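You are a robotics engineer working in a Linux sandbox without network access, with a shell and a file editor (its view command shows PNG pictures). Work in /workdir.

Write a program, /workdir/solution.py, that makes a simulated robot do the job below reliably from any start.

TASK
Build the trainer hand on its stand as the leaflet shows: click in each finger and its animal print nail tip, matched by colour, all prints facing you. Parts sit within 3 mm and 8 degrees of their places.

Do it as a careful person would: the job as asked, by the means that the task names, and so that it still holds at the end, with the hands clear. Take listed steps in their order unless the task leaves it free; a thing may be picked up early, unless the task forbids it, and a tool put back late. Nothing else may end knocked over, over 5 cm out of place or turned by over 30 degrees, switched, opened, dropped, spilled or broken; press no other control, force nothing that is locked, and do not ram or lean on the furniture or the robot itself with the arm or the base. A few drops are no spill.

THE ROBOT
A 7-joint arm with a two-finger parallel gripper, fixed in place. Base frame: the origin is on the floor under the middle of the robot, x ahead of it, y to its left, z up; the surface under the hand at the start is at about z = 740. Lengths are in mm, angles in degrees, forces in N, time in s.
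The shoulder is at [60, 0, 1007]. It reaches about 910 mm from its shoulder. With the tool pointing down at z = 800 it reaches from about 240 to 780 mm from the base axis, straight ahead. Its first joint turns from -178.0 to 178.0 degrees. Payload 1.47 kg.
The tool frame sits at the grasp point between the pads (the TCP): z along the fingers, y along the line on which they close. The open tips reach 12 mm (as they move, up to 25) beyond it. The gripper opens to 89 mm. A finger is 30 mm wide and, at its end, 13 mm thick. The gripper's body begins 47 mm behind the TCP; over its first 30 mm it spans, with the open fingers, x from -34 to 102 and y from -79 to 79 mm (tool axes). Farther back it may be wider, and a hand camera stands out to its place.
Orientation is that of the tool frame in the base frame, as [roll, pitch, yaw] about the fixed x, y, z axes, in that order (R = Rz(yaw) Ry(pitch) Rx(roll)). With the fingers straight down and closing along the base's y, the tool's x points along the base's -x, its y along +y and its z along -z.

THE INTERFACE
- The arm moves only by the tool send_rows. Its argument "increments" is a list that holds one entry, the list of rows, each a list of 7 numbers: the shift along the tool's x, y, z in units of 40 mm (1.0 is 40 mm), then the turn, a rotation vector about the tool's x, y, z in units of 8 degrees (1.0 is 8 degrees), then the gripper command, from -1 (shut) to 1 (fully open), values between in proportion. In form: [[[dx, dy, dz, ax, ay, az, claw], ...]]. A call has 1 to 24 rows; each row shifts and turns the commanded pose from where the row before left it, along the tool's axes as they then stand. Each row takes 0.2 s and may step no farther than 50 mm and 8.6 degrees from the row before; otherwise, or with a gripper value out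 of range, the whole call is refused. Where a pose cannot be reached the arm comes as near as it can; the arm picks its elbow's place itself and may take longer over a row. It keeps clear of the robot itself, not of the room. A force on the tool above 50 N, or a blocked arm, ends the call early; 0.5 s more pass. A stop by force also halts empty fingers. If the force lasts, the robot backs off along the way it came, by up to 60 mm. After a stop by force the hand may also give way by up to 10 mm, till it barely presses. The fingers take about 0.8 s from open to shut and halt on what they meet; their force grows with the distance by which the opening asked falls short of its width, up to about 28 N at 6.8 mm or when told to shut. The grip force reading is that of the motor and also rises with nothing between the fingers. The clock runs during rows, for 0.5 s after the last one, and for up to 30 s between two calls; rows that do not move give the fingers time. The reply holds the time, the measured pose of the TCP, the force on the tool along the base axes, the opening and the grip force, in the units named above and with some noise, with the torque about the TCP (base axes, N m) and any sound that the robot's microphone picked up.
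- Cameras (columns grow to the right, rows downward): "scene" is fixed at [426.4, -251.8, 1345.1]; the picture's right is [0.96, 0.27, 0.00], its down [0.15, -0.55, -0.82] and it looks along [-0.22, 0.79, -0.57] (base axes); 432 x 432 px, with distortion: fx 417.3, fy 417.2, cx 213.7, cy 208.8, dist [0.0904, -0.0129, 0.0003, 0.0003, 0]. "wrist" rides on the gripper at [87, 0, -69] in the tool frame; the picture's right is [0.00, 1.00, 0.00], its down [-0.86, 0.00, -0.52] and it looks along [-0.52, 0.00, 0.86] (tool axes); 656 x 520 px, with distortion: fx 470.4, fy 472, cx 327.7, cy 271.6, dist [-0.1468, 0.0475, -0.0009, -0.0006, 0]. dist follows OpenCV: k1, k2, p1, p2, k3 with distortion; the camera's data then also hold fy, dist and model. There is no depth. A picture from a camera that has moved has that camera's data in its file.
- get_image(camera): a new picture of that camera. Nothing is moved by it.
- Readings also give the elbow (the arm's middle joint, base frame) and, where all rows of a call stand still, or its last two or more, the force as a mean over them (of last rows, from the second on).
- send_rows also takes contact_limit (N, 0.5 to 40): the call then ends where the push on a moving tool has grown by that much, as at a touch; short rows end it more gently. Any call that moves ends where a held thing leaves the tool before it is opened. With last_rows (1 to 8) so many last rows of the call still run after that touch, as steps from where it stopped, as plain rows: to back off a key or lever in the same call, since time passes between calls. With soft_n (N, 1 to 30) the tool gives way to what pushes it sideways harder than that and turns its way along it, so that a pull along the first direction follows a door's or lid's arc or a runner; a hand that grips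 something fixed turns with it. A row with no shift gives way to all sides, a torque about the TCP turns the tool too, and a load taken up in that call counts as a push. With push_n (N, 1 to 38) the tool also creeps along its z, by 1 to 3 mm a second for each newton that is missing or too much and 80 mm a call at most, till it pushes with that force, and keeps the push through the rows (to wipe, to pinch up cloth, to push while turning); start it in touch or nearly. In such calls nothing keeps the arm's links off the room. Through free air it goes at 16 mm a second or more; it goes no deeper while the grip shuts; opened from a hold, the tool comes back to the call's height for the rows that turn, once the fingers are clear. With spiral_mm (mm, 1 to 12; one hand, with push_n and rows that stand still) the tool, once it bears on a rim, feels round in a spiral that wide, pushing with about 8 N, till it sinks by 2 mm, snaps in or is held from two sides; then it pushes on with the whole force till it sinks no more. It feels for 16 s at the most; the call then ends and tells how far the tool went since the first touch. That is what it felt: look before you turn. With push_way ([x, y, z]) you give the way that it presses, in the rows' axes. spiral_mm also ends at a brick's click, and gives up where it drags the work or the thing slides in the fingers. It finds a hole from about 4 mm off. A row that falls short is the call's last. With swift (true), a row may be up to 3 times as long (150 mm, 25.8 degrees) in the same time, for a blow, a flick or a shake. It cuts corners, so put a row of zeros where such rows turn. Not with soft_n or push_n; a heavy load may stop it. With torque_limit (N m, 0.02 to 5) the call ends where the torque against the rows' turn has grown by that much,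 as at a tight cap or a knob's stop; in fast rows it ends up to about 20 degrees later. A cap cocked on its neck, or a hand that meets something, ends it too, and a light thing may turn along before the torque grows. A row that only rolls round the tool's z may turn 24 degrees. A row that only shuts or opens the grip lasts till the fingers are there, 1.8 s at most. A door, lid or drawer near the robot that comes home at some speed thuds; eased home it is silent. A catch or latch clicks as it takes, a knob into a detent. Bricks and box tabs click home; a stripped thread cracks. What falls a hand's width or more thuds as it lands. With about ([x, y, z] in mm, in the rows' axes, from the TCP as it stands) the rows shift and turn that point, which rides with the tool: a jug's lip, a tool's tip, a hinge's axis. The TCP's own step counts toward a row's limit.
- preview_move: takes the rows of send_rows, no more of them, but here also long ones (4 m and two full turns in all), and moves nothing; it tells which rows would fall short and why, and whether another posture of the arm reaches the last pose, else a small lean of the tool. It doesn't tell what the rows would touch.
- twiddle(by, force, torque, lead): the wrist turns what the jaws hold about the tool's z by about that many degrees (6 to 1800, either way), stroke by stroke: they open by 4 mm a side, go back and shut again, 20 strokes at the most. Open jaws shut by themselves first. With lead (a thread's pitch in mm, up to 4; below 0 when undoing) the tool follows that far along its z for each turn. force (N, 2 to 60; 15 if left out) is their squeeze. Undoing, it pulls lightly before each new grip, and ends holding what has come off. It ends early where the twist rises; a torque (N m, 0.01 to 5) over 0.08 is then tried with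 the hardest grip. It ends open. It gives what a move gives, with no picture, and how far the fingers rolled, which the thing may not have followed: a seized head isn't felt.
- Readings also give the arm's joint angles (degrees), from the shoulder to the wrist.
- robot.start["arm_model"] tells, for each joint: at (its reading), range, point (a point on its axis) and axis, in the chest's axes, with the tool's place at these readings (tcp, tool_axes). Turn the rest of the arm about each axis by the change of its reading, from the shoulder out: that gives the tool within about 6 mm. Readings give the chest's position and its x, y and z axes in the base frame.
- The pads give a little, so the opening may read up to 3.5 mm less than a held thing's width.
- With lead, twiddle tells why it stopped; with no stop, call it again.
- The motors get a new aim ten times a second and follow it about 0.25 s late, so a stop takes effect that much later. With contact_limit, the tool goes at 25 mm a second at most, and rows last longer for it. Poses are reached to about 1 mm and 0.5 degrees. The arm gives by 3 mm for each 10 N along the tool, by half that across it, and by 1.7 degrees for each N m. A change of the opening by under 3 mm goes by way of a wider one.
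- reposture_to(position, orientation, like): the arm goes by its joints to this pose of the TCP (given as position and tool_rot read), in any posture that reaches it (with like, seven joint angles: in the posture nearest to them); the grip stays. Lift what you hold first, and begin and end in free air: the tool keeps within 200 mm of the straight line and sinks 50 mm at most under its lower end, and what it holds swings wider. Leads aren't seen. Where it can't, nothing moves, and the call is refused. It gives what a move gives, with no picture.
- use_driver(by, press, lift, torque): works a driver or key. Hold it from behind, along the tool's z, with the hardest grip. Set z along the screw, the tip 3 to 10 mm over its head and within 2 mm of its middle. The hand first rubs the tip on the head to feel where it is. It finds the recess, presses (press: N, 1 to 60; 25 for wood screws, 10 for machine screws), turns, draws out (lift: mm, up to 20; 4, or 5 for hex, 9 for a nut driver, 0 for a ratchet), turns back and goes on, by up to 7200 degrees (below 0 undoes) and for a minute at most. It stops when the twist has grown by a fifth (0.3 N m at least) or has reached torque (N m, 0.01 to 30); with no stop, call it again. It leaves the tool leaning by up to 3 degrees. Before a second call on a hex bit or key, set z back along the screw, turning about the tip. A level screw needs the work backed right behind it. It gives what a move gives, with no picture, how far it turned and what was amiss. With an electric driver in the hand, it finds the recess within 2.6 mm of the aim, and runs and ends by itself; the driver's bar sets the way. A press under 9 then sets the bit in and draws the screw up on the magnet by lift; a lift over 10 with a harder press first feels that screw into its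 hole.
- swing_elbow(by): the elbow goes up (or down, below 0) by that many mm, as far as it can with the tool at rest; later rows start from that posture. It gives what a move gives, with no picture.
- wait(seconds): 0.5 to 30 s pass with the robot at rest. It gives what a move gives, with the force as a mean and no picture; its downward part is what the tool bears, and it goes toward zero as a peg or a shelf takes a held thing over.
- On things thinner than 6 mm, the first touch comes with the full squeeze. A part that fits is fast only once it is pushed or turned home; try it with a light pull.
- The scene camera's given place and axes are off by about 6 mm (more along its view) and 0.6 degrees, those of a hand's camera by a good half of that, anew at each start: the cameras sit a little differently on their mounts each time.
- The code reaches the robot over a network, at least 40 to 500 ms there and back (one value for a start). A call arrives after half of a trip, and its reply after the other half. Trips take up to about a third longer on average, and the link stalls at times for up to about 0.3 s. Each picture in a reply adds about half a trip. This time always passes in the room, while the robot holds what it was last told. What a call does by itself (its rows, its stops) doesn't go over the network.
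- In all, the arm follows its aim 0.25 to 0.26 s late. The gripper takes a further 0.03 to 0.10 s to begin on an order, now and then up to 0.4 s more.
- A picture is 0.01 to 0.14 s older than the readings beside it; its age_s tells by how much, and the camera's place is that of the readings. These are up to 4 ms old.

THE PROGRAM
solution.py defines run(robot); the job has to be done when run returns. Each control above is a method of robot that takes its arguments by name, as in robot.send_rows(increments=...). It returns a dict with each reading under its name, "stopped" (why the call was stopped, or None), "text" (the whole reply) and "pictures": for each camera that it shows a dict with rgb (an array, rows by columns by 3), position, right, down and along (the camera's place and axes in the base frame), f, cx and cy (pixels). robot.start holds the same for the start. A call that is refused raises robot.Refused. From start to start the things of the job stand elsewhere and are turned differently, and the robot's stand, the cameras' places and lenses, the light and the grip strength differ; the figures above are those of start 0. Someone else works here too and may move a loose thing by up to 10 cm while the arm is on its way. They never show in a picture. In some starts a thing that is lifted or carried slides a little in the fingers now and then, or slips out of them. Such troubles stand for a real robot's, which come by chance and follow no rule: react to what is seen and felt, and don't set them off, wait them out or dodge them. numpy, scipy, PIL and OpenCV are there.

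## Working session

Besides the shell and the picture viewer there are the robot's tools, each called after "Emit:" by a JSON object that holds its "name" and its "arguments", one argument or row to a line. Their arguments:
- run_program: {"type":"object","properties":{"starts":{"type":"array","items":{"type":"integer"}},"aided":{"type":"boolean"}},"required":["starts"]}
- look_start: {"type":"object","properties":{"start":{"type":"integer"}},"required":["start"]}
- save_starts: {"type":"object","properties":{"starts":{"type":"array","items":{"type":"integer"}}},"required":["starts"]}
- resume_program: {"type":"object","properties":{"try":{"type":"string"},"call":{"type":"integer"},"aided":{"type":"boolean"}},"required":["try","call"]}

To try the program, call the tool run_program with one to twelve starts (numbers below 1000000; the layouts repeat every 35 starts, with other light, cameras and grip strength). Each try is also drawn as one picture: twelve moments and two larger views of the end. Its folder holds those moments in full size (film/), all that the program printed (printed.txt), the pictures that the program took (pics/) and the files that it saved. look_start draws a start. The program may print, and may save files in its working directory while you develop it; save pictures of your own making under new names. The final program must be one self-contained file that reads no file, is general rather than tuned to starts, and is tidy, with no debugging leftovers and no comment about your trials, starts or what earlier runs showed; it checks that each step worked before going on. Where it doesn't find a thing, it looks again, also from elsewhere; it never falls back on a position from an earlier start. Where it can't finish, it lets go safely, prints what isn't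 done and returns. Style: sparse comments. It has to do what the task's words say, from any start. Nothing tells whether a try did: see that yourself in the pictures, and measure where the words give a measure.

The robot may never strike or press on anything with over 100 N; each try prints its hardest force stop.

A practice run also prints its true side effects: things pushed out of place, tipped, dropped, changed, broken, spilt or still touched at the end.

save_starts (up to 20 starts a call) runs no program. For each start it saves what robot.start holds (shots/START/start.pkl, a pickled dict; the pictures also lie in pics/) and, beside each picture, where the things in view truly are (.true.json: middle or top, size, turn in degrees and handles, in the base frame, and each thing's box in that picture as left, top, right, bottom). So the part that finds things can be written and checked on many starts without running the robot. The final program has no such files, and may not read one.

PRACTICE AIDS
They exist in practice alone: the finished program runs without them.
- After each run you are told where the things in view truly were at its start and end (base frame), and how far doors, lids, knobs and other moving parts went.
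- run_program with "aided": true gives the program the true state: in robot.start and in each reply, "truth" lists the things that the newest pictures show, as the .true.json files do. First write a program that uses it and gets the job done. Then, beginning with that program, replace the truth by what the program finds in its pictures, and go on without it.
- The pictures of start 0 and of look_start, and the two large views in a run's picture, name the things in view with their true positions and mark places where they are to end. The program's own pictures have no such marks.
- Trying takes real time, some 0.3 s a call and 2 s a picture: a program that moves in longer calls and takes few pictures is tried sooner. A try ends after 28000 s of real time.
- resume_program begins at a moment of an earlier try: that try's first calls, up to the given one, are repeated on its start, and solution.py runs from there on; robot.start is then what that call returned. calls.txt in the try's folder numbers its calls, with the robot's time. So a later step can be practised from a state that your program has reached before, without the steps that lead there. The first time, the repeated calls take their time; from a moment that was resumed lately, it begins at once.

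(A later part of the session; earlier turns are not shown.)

```bash
cd /workdir/dev; wc -l src/*.py; cat src/f_plan.py
```

```text
   93 src/a_geometry.py
  245 src/b_models.py
  261 src/c_vision.py
  280 src/d_arm.py
  244 src/e_bench.py
  181 src/f_plan.py
  424 src/g_job.py
 1728 total
# ---------------------------------------------------------------- grasps

HOVER, PLAY, REGRASP = 45.0, 3.5, 5.0


class Grasp:
    """The tool's pose T in the part's frame, and the part's width there.

    A square grasp lines the part up with the pads; for a touch grasp the jaws come down on what it lies on.
    """

    def __init__(self, T, width, cost):
        self.T, self.width, self.cost = T, width, cost
        self.square = self.touch = False


def grasp_at(part, point, closing, up, tilt, x, depth, cost, align=0):
    """The tool leans by tilt about the closing line; the point lies at x across the jaws, depth behind their tips.

    With align, the closing line turns about up to where the part is narrowest between the pads.
    """
    closing = unit(closing)
    across = unit(np.cross(up, closing))
    R = np.stack([across, closing, np.cross(across, closing)], 1) @ turn(Y, tilt)
    P = part.skin - point
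    P = P[(abs(P @ R[:, 0] + x) < 15) & (abs(P @ R[:, 2] - depth + 20) < 20)]
    swings = np.radians(np.arange(-12, 13, 2) if align else [0])[:, None]
    lines = closing * np.cos(swings) + across * np.sin(swings)
    y = lines @ P.T
    k = np.argmin(np.ptp(y, axis=1) + 1.5 * abs(swings[:, 0]))
    if swings[k]:
        return grasp_at(part, point, lines[k], up, tilt, x, depth, cost, align - 1)
    width = np.ptp(y[k])
    return Grasp(pose(point + R @ [-x, y[k].min() + width / 2, depth - tip_reach(width)], R), width, cost)


def low_grasps(part, rest, point, closing, tilts, cost, offsets=(0,), align=3):
    """Grasps on a lying part, with the jaws' lowest corner just above what it lies on."""
    up, floor, found = rest[2, :3], max(apply(rest, part.mesh.V)[:, 2].min(), TABLE), []
    height = apply(rest, point)[2] - floor
    above = 1.8 * (height > 4)
    below = min(height - above, 12)
    for side, tilt, offset in product((1, -1), tilts, offsets):
        sin, cos = abs(np.sin(np.radians(tilt))), np.cos(np.radians(tilt))
        x = -np.sign(tilt) * max(15 - below / (2 * sin + 1e-6), 0)
        depth = (below - (15 - abs(x)) * sin) / cos
        grasp = grasp_at(part, point, side * closing, up, tilt, x + offset, depth, cost + abs(offset) / 10, align)
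        rise = max(floor + above - TABLE - hand_heights(rest @ grasp.T, grasp.width)[:2].min(), 0)
        grasp.T, grasp.cost, grasp.touch = shifted(grasp.T, up * rise), grasp.cost + 0.5 * rise, not above
        found += [grasp] * int(rise < 0.6 * below and grasp.width < OPEN - 2)
    return found


def top_grasps(bench, part):
    """Grasps that suit the part when it stands."""
    if part is bench.palm:
        point, options = UP * 104, [(tilt, 0, 11) for tilt in (0, 15, -15, 30, -30)]
    elif part in bench.nails:
        point, options = UP * (NAIL_LENGTH - 4), list(product((0, 12, -12), (0, 5, -5), [5]))
    else:
        point = slot_of(part.colour) * [1, 0, 1] + 6 * UP
        options = list(product([0], (0, 5, -5, 9, -9), (3.5, 1))) + list(product((15, -15), (0, 5, -5), [1]))
    found = [grasp_at(part, point, closing, UP, tilt, x, depth, abs(tilt) / 15 + abs(x) / 20 + (depth < 2) / 2)
             for closing in (Y, -Y) for tilt, x, depth in options]
    for grasp in found:
        grasp.square = True
    if part in bench.fingers:
        found += [grasp_at(part, point - 6 * UP, closing, UP, tilt, x, 11, 2 + abs(tilt) / 30 + abs(x) / 15)
                  for closing, tilt, x in product((X, -X, Y, -Y), (0, 15, -15, 30, -30), (0, 6, -6))]
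    return found


def lying_grasps(bench, part, rest):
    """Grasps that suit the pose which the part lies in."""
    up = rest[2, :3]
    level = unit(np.cross(up, UP))
    if part is bench.palm:
        return [grasp for z, cost in ((14, 0), (112, 1))
                for grasp in low_grasps(part, rest, UP * z, level, (0, 20, -20, 30, -30, 40, -40, 50, 58), cost, align=0)]
    if part in bench.nails:
        return [grasp for z, tilts, cost in ((19.5, (44, 48, 51, 54, 57), 0), (11, (0, 15, -15, 30), 0.3))
                for grasp in low_grasps(part, rest, UP * z, level, tilts, cost, align=0)]
    tip = slot_of(part.colour) * [1, 0, 1]
    found = low_grasps(part, rest, tip + 2 * UP, level, (32, 38, 44, 50, 54, 58, 61, 64), 0)
    for point in (tip, np.array([FINGER_BENDS[part.colour][2], 0, tip[2] / 3]), UP * BAND / 2):
        found += low_grasps(part, rest, point, level, (0, 12, -12, 24, -24) + (36, 48) * (point is not tip), 0.3)
    for z in (BAND / 2, -7):
        found += low_grasps(part, rest, UP * z, level, (0, 10, -10), 1, (10, -10))
    dome = tip + UP * (LEDGE - DOME)
    span = dome + UP * FINGER_PEG
    middle = dome + unit(span) * DOME / 2 - span / 2
    span -= up * (span @ up)
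    found += low_grasps(part, rest, middle, span, (15, -15, 22, -22, 30, 38, 46), 3, align=0)
    return found + low_grasps(part, rest, middle, span, (0, 8, -8), 3, (0, 5, -5), align=0)


class Planner:
    """Finds the grasp and the place for a part's next move: home, or to where it can be gripped anew."""

    def __init__(self, bench, table, kin, part, failed):
        self.bench, self.table, self.kin, self.part, self.failed = bench, table, kin, part, failed
        self.cloud = bench.cloud(part)

    def effort(self, T, grasp, least=0.9):
        """How awkward it is to hold the part at T by this grasp; infinite if that can't be done."""
        tool, opening = T @ grasp.T, min(grasp.width + 2 * PLAY, OPEN)
        above = shifted(tool, UP * HOVER)
        if max(norm(self.kin.wrist(tool)), norm(self.kin.wrist(above))) > REACH or tool[2, 2] > -0.2:
            return np.inf
        heights, touch = hand_heights(tool, grasp.width), grasp.touch and T[2, 2] < 0.9
        if heights[:2].min() < least - 2 * touch or heights[2:].min() < least + 3.5:
            return np.inf
        near, gap = self.cloud[norm(self.cloud - tool[:3, 3], axis=1) < 260], 8
        near = near[near[:, 2] > TABLE + heights[:2].min() + 1.5] if touch else near
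        for height in (0, 20, HOVER):
            gap = hand_gap(shifted(tool, UP * height), opening, near, gap)
            if gap < least:
                return np.inf
        if min(hand_gap(shifted(tool, UP * height), grasp.width, near, 5) for height in (70, 100, 130)) < min(gap, 4):
            return np.inf
        own = apply(T, self.part.points)
        if min(hand_gap(shifted(tool, UP * height), opening, own) for height in (0, 10, 25, HOVER)) < 0.4:
            return np.inf
        failures = sum(distance(tool, T) < 20 and angle(tool, T) < 16 for T in self.failed)
        for q in self.kin.postures(tool):
            if self.kin.links_gap(q, self.cloud) > 8 and self.kin.track(above, q, 12, 1) is not None:
                return 0.05 * (8 - gap) ** 2 + 4 * max(2 - gap, 0) + self.kin.strain(q) + failures ** 2
        return np.inf

    def clearings(self, rest):
        """Places on the bare table, well away from all else, for the part to rest as it did, or for the palm to stand."""
        table, part = self.table, self.part
        inland = cv2.distanceTransform(np.pad(table.bare, 1).astype(np.uint8), cv2.DIST_L2, 5)[1:-1, 1:-1] * CELL
        xy, inland = table.xy[table.bare], inland[table.bare] - part.mesh.radius
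        room = cKDTree(self.cloud[:, :2]).query(xy)[0] - part.mesh.radius
        merit = np.minimum(room, 60) + 0.3 * np.minimum(inland, 80) - 1e3 * ((room < 15) | (inland < 20))
        merit -= 0.2 * abs(norm(xy - self.kin.shoulder[:2], axis=1) - 490)
        merit -= sum(0.07 * norm(xy - T[:2, 3], axis=1) for T in (rest, self.bench.home(part)[0].T) if T is not None)
        rests = [] if rest[2, 2] > 0.9 else [min(part.rests, key=lambda T: norm(T[2, :3] - rest[2, :3]))]
        rests = [shifted(T, -apply(T, part.mesh.middle) * [1, 1, 0]) for T in rests + part.rests[:part is self.bench.palm]]
        poses = []
        for _ in range(4):
            if merit.max(initial=-1e3) > -500:
                spot = xy[merit.argmax()]
                merit[norm(xy - spot, axis=1) < 90] = -1e3
                poses += [upright([*spot, TABLE], yaw) @ T for T in rests for yaw in range(0, 360, 30)]
        return [(None, T) for T in poses]

    def plan(self, goals, rest):
        """The moves (grasp, base, pose) that bring the part to a goal; it lies at rest, or lay there and is held."""
        bench, part, held = self.bench, self.part, self.part.held
        grasps = [held] * bool(held) + top_grasps(bench, part) + (lying_grasps(bench, part, rest) if rest[2, 2] < 0.9 else [])
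        places = [(part.base, rest)] + bench.holes(part, (0, 180)) + self.clearings(rest)
        first_goal, places = len(places), places + goals
        cost = np.array([grasp.cost for grasp in grasps])
        way = np.array([distance(T, rest) + distance(T, goals[0][1]) for _, T in places]) / 400
        # efforts are guessed, and worked out only along the cheapest way
        efforts = np.where([[T[2, :3] @ g.T[:3, 2] < -0.2 for g in grasps] for _, T in places], 0.3, np.inf)
        sure = np.zeros(efforts.shape, bool)
        if held:
            efforts[0], sure[0] = np.r_[0, cost[1:] + np.inf], True
        while True:
            to_go = np.r_[np.full(first_goal, np.inf), np.zeros(len(goals))]
            for _ in range(5):
                onward = (efforts + (to_go + way)[:, None]).min(0) + cost
                to_go[:first_goal] = (efforts[:first_goal] + onward).min(1) + REGRASP
            if to_go[0] == np.inf:
                return []
            steps, place = [], 0
            while place < first_goal:
                g = (efforts[place] + onward).argmin()
                steps += [(place, g), ((efforts[:, g] + to_go + way).argmin(), g)]
                place = steps[-1][0]
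            doubtful = [step for step in steps if not sure[step]]
            if not doubtful:
                return [(grasps[g], *places[place]) for place, g in steps[1::2]]
            place, g = min(doubtful, key=lambda step: step[0] % first_goal)
            efforts[place, g] = self.effort(places[place][1], grasps[g], 0.1 if grasps[g] is held else 0.9)
            sure[place, g] = True
```

```bash
kill -- -5021; cd /workdir/dev; cat src/a_geometry.py src/b_models.py
```

```text
"""Builds the trainer hand: palm onto the stand, five fingers, five nail tips.

Part frames: x runs from the thumb to the little finger, the prints face -y, z is up.
"""
from collections import Counter
from itertools import product

import cv2
import numpy as np
from numpy.linalg import inv, norm
from scipy.spatial import cKDTree
from scipy.spatial.transform import Rotation

TABLE = 740.0
X, Y, UP = np.eye(3)


class Trouble(Exception):
    """A step that could not be done."""


# ---------------------------------------------------------------- geometry

def unit(v):
    return v / (norm(v, axis=-1, keepdims=True) + 1e-12)


def pose(p=(0, 0, 0), R=np.eye(3)):
    T = np.eye(4)
    T[:3, :3], T[:3, 3] = R, p
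    return T


def turn(axis, degrees):
    return cv2.Rodrigues(np.radians(degrees) * np.asarray(axis, float))[0]


def turn_of(R):
    return Rotation.from_matrix(R[:3, :3]).as_rotvec(degrees=True)


def twist(x):
    return pose(x[:3], turn(x[3:], 1))


def untwist(T):
    return np.r_[T[:3, 3], turn_of(T)]


def apply(T, points):
    return np.asarray(points) @ T[:3, :3].T + T[:3, 3]


def shifted(T, by):
    return pose(T[:3, 3] + by, T[:3, :3])


def upright(p, yaw):
    return pose(p, turn(UP, yaw))


def heading(degrees):
    return turn(UP, degrees)[:, 0]


def bearing(v):
    return float(np.degrees(np.arctan2(v[1], v[0])))


def wrap(degrees):
    return (degrees + 180) % 360 - 180


def angle(A, B):
    return norm(turn_of(A[:3, :3].T @ B[:3, :3]))


def distance(A, B):
    return norm(A[:3, 3] - B[:3, 3])


def between(A, B, step=40, turn_step=8):
    shift, spin = B[:3, 3] - A[:3, 3], turn_of(A[:3, :3].T @ B[:3, :3])
    n = int(max(norm(shift) / step, norm(spin) / turn_step) - 1e-6) + 1
    return [pose(A[:3, 3] + shift * t, A[:3, :3] @ turn(spin, t)) for t in np.arange(1, n + 1) / n]


def box_cloud(low, high, step):
    axes = [np.linspace(a, b, int((b - a) / step) + 2) for a, b in zip(low, high)]
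    grid = np.stack(np.meshgrid(*axes), -1).reshape(-1, 3)
    return grid[(np.isclose(grid, low) | np.isclose(grid, high)).any(1)]


# ---------------------------------------------------------------- the kit's shapes

YELLOW, WHITE, ORANGE, GREEN, PINK, SKIN, GREY, DARK, HOLE, HAND, TOP, OTHER, UNKNOWN = range(13)
FINGER_NAMES = ["thumb", "index finger", "middle finger", "ring finger", "little finger"]
PRINT_NAMES = ["leopard", "zebra", "tiger", "snake", "cheetah"]

STAND_TOP, STAND_PEG = 18.0, 43.0
SOCKETS = np.array([[-62.2, 0, 83.7], [-33.1, 0, 121], [-11, 0, 124], [11.1, 0, 121], [33.2, 0, 118]])
SOCKET_RADII = [11.3, 10.2, 10.4, 10.2, 9.7]
# height, middle, half width and half thickness
PALM_BODY = [(0, 0, 29.5, 21.5), (10, -0.5, 27.8, 20.5), (20, -1.5, 29.1, 19.8), (30, -3, 30.9, 19.3),
             (40, -2.2, 35.2, 18.7), (55, -0.7, 40.3, 17.7), (70, 0, 43.4, 16), (85, 0, 44.9, 13.9),
             (104, 0, 44.6, 9.1)]

FINGER_PEG, BAND, DOME, LEDGE, NAIL_BED, SLOT_Y = 13.0, 6.1, 9.2, 17.6, -2.7, -4.2
FINGER_LENGTHS = [50.5, 65.6, 73.3, 67.2, 50.7]
BAND_RADII = [11.3, 10.1, 10.2, 10.0, 9.4]
# middle line and radius at equal steps from the band to the dome
FINGER_BENDS = [[-1.2, -3.4, -5.5, -7.7, -9.1, -9.4, -9.4, -9.4, -9.4],
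                [-0.2, -1.5, -2.4, -3.6, -4.4, -4.7, -4.7, -4.7, -4.7],
                [0.0, -0.2, -0.5, -0.6, -0.8, -0.9, -0.9, -0.9, -0.9],
                [0.3, 0.6, 1.0, 1.4, 1.7, 1.9, 1.9, 1.9, 1.9],
                [1.4, 2.8, 4.4, 6.2, 7.3, 7.5, 7.5, 7.5, 7.5]]
FINGER_RADII = [[11.1, 11.0, 11.3, 10.7, 9.6, 9.0, 8.9, 8.7, 8.5],
                [10.2, 9.7, 10.3, 9.9, 9.2, 8.9, 8.8, 8.6, 8.1],
                [10.2, 10.0, 10.3, 9.9, 9.2, 9.0, 8.8, 8.6, 8.1],
                [9.7, 9.6, 10.0, 9.5, 8.9, 8.9, 8.7, 8.6, 8.1],
                [9.2, 9.7, 9.8, 9.1, 9.1, 8.9, 8.8, 8.6, 8.3]]

NAIL_LENGTH, NAIL_TAB = 29.1, 7.0
NAIL_WIDTHS = [(0, 6.1), (2.9, 6.7), (7.3, 6.9), (13.1, 6.9), (18.1, 6.8), (22.2, 6.3), (25.4, 5.0),
               (27.7, 3.2), (28.8, 1.5), (NAIL_LENGTH, 0.5)]
HOLDER_TOP = 20.0
FINGER_HOLDER, TIP_HOLDER = (112, 24), (85.3, 20)
FINGER_PITCH, TIP_PITCH = 44.5, 35.5


class Mesh:
    """Triangles with a material each; 'plain' ones hide things but give no edges to match."""

    def __init__(self):
        self.V, self.F = np.zeros((0, 3)), np.zeros((0, 3), int)
        self.material, self.plain = np.zeros(0, int), np.zeros(0, bool)

    def loft(self, rings, material, plain=False):
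        k, n = np.shape(rings)[:2]
        row = len(self.V) + np.arange(k - 1)[:, None] * n
        a, b = row + np.arange(n), row + (np.arange(n) + 1) % n
        faces = np.stack([np.stack([a, b, b + n], -1), np.stack([a, b + n, a + n], -1)], 2)
        self.V = np.vstack([self.V, np.reshape(rings, (-1, 3))])
        self.F = np.vstack([self.F, faces.reshape(-1, 3)])
        self.material = np.r_[self.material, np.repeat(np.broadcast_to(material, k - 1), 2 * n)]
        self.plain = np.r_[self.plain, np.repeat(np.broadcast_to(plain, k - 1), 2 * n)]
        return self

    def block(self, x, y, a, b, low, high, material, plain=False):
        sizes = [(low, 0), (low, 1), (high, 1), (high, 0)]
        return self.loft([oblong(x, y, z, a * s, b * s, 4) for z, s in sizes], material, plain)

    def done(self, crease=40):
        _, first, index = np.unique(np.round(self.V, 4) + 0.0, axis=0, return_index=True, return_inverse=True)
        F = first[index.ravel()][self.F]
        N = np.cross(self.V[F[:, 1]] - self.V[F[:, 0]], self.V[F[:, 2]] - self.V[F[:, 0]])
        real = norm(N, axis=1) > 1e-7
        self.F, self.material, self.plain = F[real], self.material[real], self.plain[real]
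        self.N, self.area = unit(N[real]), norm(N[real], axis=1) / 2
        edges = np.sort(np.stack([self.F, np.roll(self.F, -1, 1)], -1).reshape(-1, 2), 1)
        order = np.lexsort(edges.T)
        edges, face = edges[order], order // 3
        pair = np.flatnonzero((edges[1:] == edges[:-1]).all(1))
        pair = pair[~self.plain[face[pair]] & ~self.plain[face[pair + 1]]]
        self.edges, self.sides = edges[pair], np.stack([face[pair], face[pair + 1]], 1)
        a, b = self.sides.T
        bent = (self.N[a] * self.N[b]).sum(1) < np.cos(np.radians(crease))
        self.sharp = bent | (self.material[a] != self.material[b])
        self.middle = (self.V.min(0) + self.V.max(0)) / 2
        self.radius = norm(self.V - self.middle, axis=1).max()
        return self

    def samples(self, n):
        """Points spread over the surface, and their faces."""
        total = np.cumsum(self.area)
        face = np.searchsorted(total, (np.arange(n) + 0.5) / n * total[-1])
        weights = np.random.default_rng(0).dirichlet(np.ones(3), n)
        return (self.V[self.F[face]] * weights[..., None]).sum(1), face

    def facing(self, eye):
        return ((eye - self.V[self.F[:, 0]]) * self.N).sum(1) > 0

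    def cast(self, to_camera, rays):
        """The first face that each ray (x/z, y/z) meets, and its depth."""
        face, depth = np.full(len(rays), -1), np.full(len(rays), np.inf)
        V = apply(to_camera, self.V)
        f = np.flatnonzero(self.facing(inv(to_camera)[:3, 3]) & (V[self.F, 2].min(1) > 5))
        if not len(f):
            return face, depth
        z = V[self.F[f], 2]
        corners = V[self.F[f], :2] / z[..., None]
        low, high = corners.min(1), corners.max(1)
        near = np.flatnonzero(((rays >= low.min(0)) & (rays <= high.max(0))).all(1))
        x, y = rays[near, :1], rays[near, 1:]
        i, j = np.nonzero((x >= low[:, 0]) & (x <= high[:, 0]) & (y >= low[:, 1]) & (y <= high[:, 1]))
        i = near[i]
        d = corners[j] - rays[i, None]
        a, b = np.roll(d, -1, 1), np.roll(d, -2, 1)
        w = a[..., 0] * b[..., 1] - a[..., 1] * b[..., 0]
        w = w / (w.sum(1, keepdims=True) + 1e-30)
        inside = (w >= -1e-9).all(1) & (w.sum(1) > 0.5)
        i, j = i[inside], j[inside]
        hit = 1 / (w[inside] / z[j]).sum(1)
        order = np.argsort(-hit)
        face[i[order]], depth[i[order]] = f[j[order]], hit[order]
        return face, depth


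def oval(x, y, z, a, b, n=32, power=1.0):
    t = (np.arange(n) + 0.5) * 2 * np.pi / n
    c, s = np.cos(t), np.sin(t)
    return np.stack([x + a * np.sign(c) * abs(c) ** power, y + b * np.sign(s) * abs(s) ** power, np.full(n, z)], 1)


def circle(x, z, r, n=32):
    return oval(x, 0, z, r, r, n)


def oblong(x, y, z, a, b, n=32):
    return oval(x, y, z, a, b, n, 0)


def stand_mesh():
    disc = [circle(0, z, r, 64) for z, r in ((0, 60), (STAND_TOP - 2, 60), (STAND_TOP, 58), (STAND_TOP, 0))]
    peg = [(STAND_TOP, 9.15, 5.4), (STAND_PEG - 2, 9.15, 5.4), (STAND_PEG, 6.85, 3.1), (STAND_PEG, 0, 0)]
    return Mesh().loft(disc, DARK).loft([oblong(0, 0, *ring, 4) for ring in peg], GREY).done(47)


def palm_mesh():
    body = [(0, 0, 0, 0)] + PALM_BODY + [(PALM_BODY[-1][0], 0, 0, 0)]
    mesh = Mesh().loft([oval(x, 0, z, a, b, power=0.77) for z, x, a, b in body], SKIN)
    slant = turn(Y, -52.7)
    mesh.loft([circle(0, 0, r) @ slant.T + [x, 0, z] for x, z, r in ((-28, 41.2, 16.5), (-62, 67.1, 12))], SKIN, True)
    for colour, ((x, _, z), r) in enumerate(zip(SOCKETS, SOCKET_RADII)):
        low = z - 21 if colour == YELLOW else 92
        rings = [circle(x, low, 0), circle(x, low, r), circle(x, z - 6.8, r), circle(x, z, r),
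                 oblong(x, 0, z, 6.15, 4.9), oblong(x, 0, z - 1, 5.15, 3.9), oblong(x, 0, z - 2, 5.15, 3.9),
                 oblong(x, 0, z - 13, 5.15, 3.9), oblong(x, 0, z - 13, 0, 0)]
        mesh.loft(rings, [SKIN, SKIN, colour, SKIN, SKIN, HOLE, HOLE, HOLE], [False] * 6 + [True] * 2)
    return mesh.done()


def slot_of(colour):
    return np.array([FINGER_BENDS[colour][-1], SLOT_Y, FINGER_LENGTHS[colour] - LEDGE])


def finger_mesh(colour):
    slot, top = slot_of(colour), FINGER_LENGTHS[colour] - DOME
    knots = np.linspace(BAND, top, 9)
    rings = [oblong(0, 0, z, a, b) for z, a, b in
             ((-FINGER_PEG, 0, 0), (-FINGER_PEG, 3.5, 2.4), (1 - FINGER_PEG, 4.5, 3.4), (0, 4.5, 3.4))]
    rings += [circle(0, z, BAND_RADII[colour]) for z in (0, BAND)]
    below = [(z, 1) for z in np.r_[knots[knots < slot[2] - 1], slot[2]]]
    above = [(z, 1) for z in (slot[2], (slot[2] + top) / 2)]
    above += [(top + DOME * np.sin(a), np.cos(a)) for a in np.linspace(0, np.pi / 2, 7)]
    for k, (z, scale) in enumerate(below + above):
        r = scale * np.interp(z, knots, FINGER_RADII[colour])
        rings.append(oval(np.interp(z, knots, FINGER_BENDS[colour]), 0, z, r, 0.98 * r))
        if k >= len(below):
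            rings[-1][:, 1] = np.maximum(rings[-1][:, 1], NAIL_BED)
    materials = [GREY, GREY, GREY, SKIN, colour, colour] + [SKIN] * (len(rings) - 7)
    mouth = [oblong(slot[0], slot[1], slot[2] + 0.02, a, b, 4) for a, b in ((3.7, 1.25), (0, 0))]
    under = oblong(slot[0], slot[1], slot[2], 3.7, 1.25, 4)
    return Mesh().loft(rings, materials).loft([under] + mouth, HOLE).done()


def nail_mesh(colour):
    rings = []
    for z, half in NAIL_WIDTHS:
        x = np.linspace(-half, half, 9)
        y = -1.94 + 3.07 * (x / 7) ** 2 + 0.2 * (z / NAIL_LENGTH) ** 2
        rings.append(np.c_[np.r_[x, x[::-1]], np.r_[y, y[::-1] + 0.9], np.full(18, z)])
    rings = [(rings[0] + rings[0][::-1]) / 2] + rings + [(rings[-1] + rings[-1][::-1]) / 2]
    return Mesh().loft(rings, colour).block(0, 0, 3.25, 1.0, -NAIL_TAB, 4, GREY).done(170)


def holder_mesh(size):
    return Mesh().block(0, 0, *size, 0, HOLDER_TOP, DARK).done()


class Thing:
    """A part with its pose T, in the base frame or, while it is held, in the tool frame; it rides on its base."""

    def __init__(self, name, mesh, colour=None, rolls=(), stands=True):
        self.name, self.mesh, self.colour = name, mesh, colour
        self.put(None)
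        self.points = mesh.samples(int(np.clip(mesh.area.sum() / 10, 200, 2500)))[0]
        self.skin = np.vstack([mesh.V, mesh.samples(5000)[0]])
        self.main = np.bincount(mesh.material, mesh.area).argmax()
        self.rests = [np.eye(4)] * stands + [self.lying(roll) for roll in rolls]
        self.probes = self.make_probes()

    def put(self, T, base=None, held=None):
        self.base, self.held, self.fast, self.views = base, held, False, []
        self.T = T

    @property
    def T(self):
        frame = self.base.T if self.base else np.eye(4)
        return None if frame is None or self.local is None else frame @ self.local

    @T.setter
    def T(self, T):
        self.local = inv(self.base.T) @ T if self.base else T

    def lying(self, roll):
        centre = self.points.mean(0)
        turns = [turn(X, pitch) @ turn(UP, roll) for pitch in range(70, 111)]
        R = min(turns, key=lambda R: ((centre - self.mesh.V) @ R[2]).max())
        return pose([0, 0, -(self.mesh.V @ R[2]).min()], R)

    def make_probes(self, n=150):
        """Points, normals and materials: of the body, of its coloured marks, and of a halo round it."""
        rng = np.random.default_rng(1)
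        P, face = self.mesh.samples(8000)
        N, material, tree = self.mesh.N[face], self.mesh.material[face], cKDTree(P)
        bare = tree.query(P + 8 * N)[0] > 6.5
        groups = [bare & (material == self.main), bare & (material < SKIN) & (material != self.main)]
        groups = [rng.permutation(np.flatnonzero(g))[:n] for g in groups if g.any()]
        out = unit(rng.normal(size=(5 * n, 3)))
        around = self.mesh.middle + 1.5 * (rng.permutation(P)[:5 * n] - self.mesh.middle) + self.mesh.radius * out
        away, nearest = tree.query(around)
        halo = np.flatnonzero(away > 0.3 * self.mesh.radius)
        out = unit(around - P[nearest])[halo]
        return [(P[g], N[g], material[g]) for g in groups] + [(P[nearest[halo]] + 3.5 * out, out, None)]

    @property
    def middle(self):
        return apply(self.T, self.mesh.middle)

    @property
    def cloud(self):
        return apply(self.T, self.points)

    @property
    def standing(self):
        return self.T[2, 2] > 0.9
bash: kill: (-5021) - No such process
```

```bash
cd /workdir/dev; cat src/d_arm.py
```

```text
# ---------------------------------------------------------------- the arm

OPEN, REACH = 89.0, 722.0


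def tip_reach(opening):
    """How far the jaws' tips lie beyond the TCP."""
    return np.sqrt(55 ** 2 - (opening / 2 - 9) ** 2) - 29.8


def hand_boxes(opening):
    """Middles and half sizes of boxes round the hand, in the tool frame; the first four are the jaws."""
    y, z = max(opening, 0) / 2, tip_reach(opening)
    boxes = []
    for a, b in (([-15, y, z - 40], [15, y + 13, z]), ([-19, y, z - 50], [19, y + 24, z - 28]),
                 ([-19, 0, -75], [19, max(y + 35, 58), z - 45])):
        boxes += [(a, b), ([a[0], -b[1], a[2]], [b[0], -a[1], b[2]])]
    boxes += [([-33, -52, -80], [33, 52, -47]), ([-40, -56, -175], [40, 56, -80]), ([70, -18, -105], [110, 18, -62]),
              ([30, -10, -125], [80, 10, -85]), ([-58, -25, -125], [-30, 25, -76])]
    boxes = np.array(boxes, float)
    return boxes.mean(1), (boxes[:, 1] - boxes[:, 0]) / 2


def jaws_mesh(opening):
    """The jaws as they look: a pad on a plate, with a rib and a link behind it."""
    mesh, y, z = Mesh(), max(opening, 0) / 2 + 0.3, tip_reach(opening)
    for side in (-1, 1):
        mesh.block(0, side * (y + 1.1), 14.7, 1.1, z - 40, z - 1.0, HAND)
        mesh.block(0, side * (y + 4.8), 15.3, 2.6, z - 18, z - 1.45, HAND)
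        mesh.block(0, side * (y + 5.6), 15.6, 3.5, z - 40, z - 17.9, HAND, True)
        mesh.block(0, side * (y + 12), 19, 12, z - 50, z - 38, HAND, True)
    return mesh.done(170)


def hand_heights(T, opening):
    """How far each of the hand's boxes is above the table."""
    middle, half = hand_boxes(opening)
    return middle @ T[2, :3] - half @ abs(T[2, :3]) + T[2, 3] - TABLE


def hand_gap(T, opening, cloud, most=40):
    """The least distance of the hand from the cloud."""
    middle, half = hand_boxes(opening)
    P = (cloud - T[:3, 3]) @ T[:3, :3]
    P = P[(abs(P - [26, 0, -75]) < np.array([84, 80, 101]) + most).all(1)]
    for m, h in zip(middle, half):
        d = abs(P - m) - h
        most = norm(np.maximum(d[d.max(1) < most], 0), axis=1).min(initial=most)
    return most


class Kinematics:
    def __init__(self, start):
        model, chest, axes = start["arm_model"], np.array(start["chest position"]), np.array(start["chest axes"]).T
        self.at = np.radians(model["at"])
        self.low, self.high = np.radians(np.array(model["range"]) + [4, -4]).T
        self.low[3], self.high[3] = np.radians([30, 160])
        self.points, self.axes = np.array(model["point"]) @ axes.T + chest, unit(np.array(model["axis"]) @ axes.T)
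        tool_axes = Rotation.from_matrix(axes @ np.array(model["tool_axes"]).T).as_matrix()
        self.tool = pose(axes @ model["tcp"] + chest, tool_axes)
        self.skew = np.cross(np.eye(3)[None], self.axes[:, None])
        self.shoulder = self.points[1]

    def forward(self, q):
        """The tool's pose, and a point and the direction of each joint's axis."""
        d = (q - self.at)[:, None, None]
        M = np.tile(np.eye(4), (7, 1, 1))
        M[:, :3, :3] += np.sin(d) * self.skew + (1 - np.cos(d)) * self.skew @ self.skew
        M[:, :3, 3] = self.points - (M[:, :3, :3] @ self.points[..., None])[..., 0]
        for i in range(1, 7):
            M[i] = M[i - 1] @ M[i]
        R = M[:, :3, :3]
        return M[6] @ self.tool, (R @ self.points[..., None])[..., 0] + M[:, :3, 3], (R @ self.axes[..., None])[..., 0]

    def track(self, T, q, rounds=40, relax=4):
        """Joint angles near q that reach T, or None."""
        q = np.clip(q, self.low, self.high)
        for i in range(rounds):
            tool, points, axes = self.forward(q)
            error = np.r_[(T[:3, 3] - tool[:3, 3]) / 300, np.radians(turn_of(T[:3, :3] @ tool[:3, :3].T))]
            if error @ error < 1e-6 and i >= relax:
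                return q
            J = np.vstack([np.cross(axes, tool[:3, 3] - points).T / 300, axes.T])
            pull = -q * [0, 0, 0.3, 0, 0.08, 0, 0] * (i < relax)
            for _ in range(2):
                step = pull + J.T @ np.linalg.solve(J @ J.T + 2e-4 * np.eye(6), error - J @ pull)
                free = ~(((q <= self.low) & (step < 0)) | ((q >= self.high) & (step > 0)))
                if free.all():
                    break
                J, pull = J * free, pull * free
            q = np.clip(q + step * min(1, 0.5 / (abs(step).max() + 1e-9)), self.low, self.high)
        return None

    def wrist(self, T):
        return T[:3, 3] - 247 * T[:3, 2] - self.shoulder

    def postures(self, T):
        """Easy postures that reach T, the easiest first."""
        if norm(self.wrist(T)) > REACH:
            return []
        azimuth = bearing(self.wrist(T))
        roll = wrap(azimuth - bearing(T[:3, 0] * (1 - T[2, 2]) + T[:3, 2] * T[2, 0]))
        rolls = [roll] + [roll - np.sign(roll) * 360] * int(abs(roll) > 130)
        found = [self.track(T, np.radians([azimuth, 23, 0, 97, 0, 52, r])) for r in rolls]
        return sorted((q for q in found if q is not None and self.strain(q) < 3), key=self.strain)

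    @staticmethod
    def strain(q):
        d = np.degrees(q)
        over = np.maximum([(abs(d[6]) - 150) / 30, (50 - d[3]) / 20, (d[3] - 145) / 15], 0)
        return (d[2] / 50) ** 2 + (d[4] / 70) ** 2 + over @ over

    def stages(self, a, b):
        """Postures on the way from a to b, between which the tool strays little from a straight line."""
        P = np.array([self.forward(q)[0][:3, 3] for q in np.linspace(a, b, 9)])
        if norm(P - np.linspace(P[0], P[-1], 9), axis=1).max() < 130 and P[:, 2].min() > P[[0, -1], 2].min() - 30:
            return [b]
        return self.stages(a, (a + b) / 2) + self.stages((a + b) / 2, b)

    def drawn_in(self, T):
        """T, shifted towards or away from the shoulder until it is well within reach."""
        d = self.wrist(T)
        r = np.hypot(*d[:2])
        near, far = np.sqrt(max(340 ** 2 - d[2] ** 2, 200 ** 2)), np.sqrt(max(680 ** 2 - d[2] ** 2, 200 ** 2))
        return shifted(T, np.r_[d[:2], 0] / r * (np.clip(r, near, far) - r))

    def links_gap(self, q, cloud):
        """The least distance of the forearm and the wrist from the table and from the cloud."""
        T, points, axes = self.forward(q)
        top, gap = T[:3, 3] - 247 * T[:3, 2], 100
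        for a, b, r in ((points[5] - 330 * axes[4], points[5], 75), (points[5], top, 62),
                        (top, T[:3, 3] - 175 * T[:3, 2], 52)):
            P = cloud[cloud[:, 2] > min(a[2], b[2]) - r - 40] - a
            t = np.clip(P @ (b - a) / ((b - a) @ (b - a)), 0, 1)
            gap = min(gap, min(a[2], b[2]) - r - TABLE, norm(P - t[:, None] * (b - a), axis=1).min(initial=200) - r)
        return gap


class Arm:
    def __init__(self, robot):
        self.robot, self.kin, self.mount = robot, Kinematics(robot.start), np.eye(4)
        self.heard = ""
        self.read(robot.start)
        self.take_aim()
        self.width, self.tint = OPEN, None

    def read(self, reply):
        self.reply, self.opening, self.q = reply, reply["opening"], np.radians(reply["joint angles"])
        self.T = pose(reply["position"], Rotation.from_euler("xyz", reply["tool_rot"], degrees=True).as_matrix())
        self.force = np.array(reply.get("mean force", reply["force"]))
        self.heard += reply.get("heard") or ""
        return reply

    def take_aim(self):
        self.aim = self.T.copy()

    def follow(self, path, **options):
        """Runs through the poses; False if the call was stopped or fell short."""
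        for i in range(0, len(path), 24):
            rows = []
            for T in path[i:i + 24]:
                step = untwist(inv(self.aim) @ T) / [40, 40, 40, 8, 8, 8]
                rows.append(step.tolist() + [float(np.clip(2 * self.width / OPEN - 1, -1, 1))])
                self.aim = T
            reply = self.read(self.robot.send_rows(increments=[rows], **options))
            if reply["stopped"] or any(key.startswith("out of reach") for key in reply):
                self.take_aim()
                return False
        if {"push_n", "soft_n"} & set(options):
            self.take_aim()
        return True

    def line(self, T, step=40, rest=0, **options):
        return self.follow(between(self.aim, T, step) + [T] * rest, **options)

    def settle(self, T, within=0.7, tries=4):
        """Goes to a near pose and corrects what the readings show."""
        self.line(T, 8, rest=1)
        for _ in range(tries):
            if distance(self.T, T) < within and angle(self.T, T) < 0.5:
                break
            self.aim = self.aim @ twist(0.7 * untwist(inv(self.aim) @ self.T))
            self.line(T, 8, rest=1)

    def stay(self, rows, **options):
        return self.follow([self.aim] * rows, **options)

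    def grip(self, width, rows=1):
        self.width = width
        self.stay(rows)

    def swing(self, T, q):
        try:
            turned = Rotation.from_matrix(T[:3, :3]).as_euler("xyz", degrees=True)
            self.read(self.robot.reposture_to(position=T[:3, 3].tolist(), orientation=turned.tolist(),
                                              like=np.degrees(q).tolist()))
        except self.robot.Refused:
            return False
        if self.reply["stopped"] or distance(self.T, T) > 3:
            self.take_aim()
            return False
        self.aim = T
        return True

    def gap(self, T, q, cloud, load):
        opening = self.opening if load else self.width
        gap = min(hand_gap(T, opening, cloud), hand_heights(T, opening).min(), self.kin.links_gap(q, cloud))
        if load is not None:
            P = load.cloud[::4] @ T[:3, :3].T + T[:3, 3]
            near = cloud[norm(cloud - P.mean(0), axis=1) < load.mesh.radius + 50]
            gap = min(gap, P[:, 2].min() - TABLE, cKDTree(near).query(P)[0].min() - 2 if len(near) else 50)
        return gap

    def route(self, goal, cloud, load):
        """Legs to the goal that keep clear of the cloud: (pose, None) is straight, (pose, q) is by the joints."""
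        kin, start = self.kin, self.aim
        ends = kin.postures(goal)
        if not ends:
            return None
        first, last = self.gap(start, self.q, cloud, load), self.gap(goal, ends[0], cloud, load)

        def clear(T, q, margin):
            need = min(margin, first + 0.2 * distance(T, start), last + 0.2 * distance(T, goal)) - 3
            return self.gap(T, q, cloud, load) >= need

        def straight(A, B, q):
            margin = 20 if angle(A, B) > 1 or abs(A[2, 3] - B[2, 3]) < 0.9 * distance(A, B) else 7
            for T in between(A, B, 20):
                q = kin.track(T, q, 12, 1)
                if q is None or not clear(T, q, margin):
                    return None
            return q

        def by_joints(q, end, raised):
            stops = [q, *(np.maximum(s - np.radians(up) * np.eye(7)[1], kin.low) for s, up in zip((q, end), raised) if up), end]
            for a, b in zip(stops, stops[1:]):
                if not all(clear(kin.forward(s)[0], s, 35) for s in np.linspace(a, b, int(abs(b - a).max() / 0.06) + 2)[1:]):
                    return []
            return [s for a, b in zip(stops, stops[1:]) for s in kin.stages(a, b)]

        low = min(start[2, 3], goal[2, 3])
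        for raised, lift in product(((0, 0), (0, 12), (12, 12), (0, 25), (25, 25)), (0, 30, 60, 100, 150, 200, 260, 320)):
            A, B = [kin.drawn_in(shifted(T, UP * (low + lift - T[2, 3]))) if low + lift > T[2, 3] + 1 else T
                    for T in (start, goal)]
            q = straight(start, A, self.q)
            if q is None:
                continue
            before, after = [(A, None)] * (A is not start), [(goal, None)] * (B is not goal)
            if angle(A, B) < 50 and not any(raised):
                end = straight(A, B, q)
                end = None if end is None else straight(B, goal, end)
                if end is not None and kin.strain(end) < kin.strain(ends[0]) + 0.4:
                    return before + [(B, None)] + after
            for end in ends:
                above = kin.track(B, end)
                stops = above is not None and straight(B, goal, above) is not None and by_joints(q, above, raised)
                if stops:
                    return before + [(kin.forward(s)[0], s) for s in stops[:-1]] + [(B, above)] + after
        return None

    def travel(self, goal, cloud, load):
        legs = self.route(goal, cloud, load)
        if legs is None:
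            return False
        path = []
        for T, q in legs:
            if q is None:
                path += between(path[-1] if path else self.aim, T, 30 if load else 45)
                continue
            if (path and not self.follow(path)) or not self.swing(T, q):
                return False
            path = []
        return self.follow(path + [goal] * 2)

    def picture(self):
        view = View(self.robot.get_image(camera="wrist")["pictures"]["wrist"], self.opening, self.mount, self.tint)
        self.tint = view.tint
        return view
```

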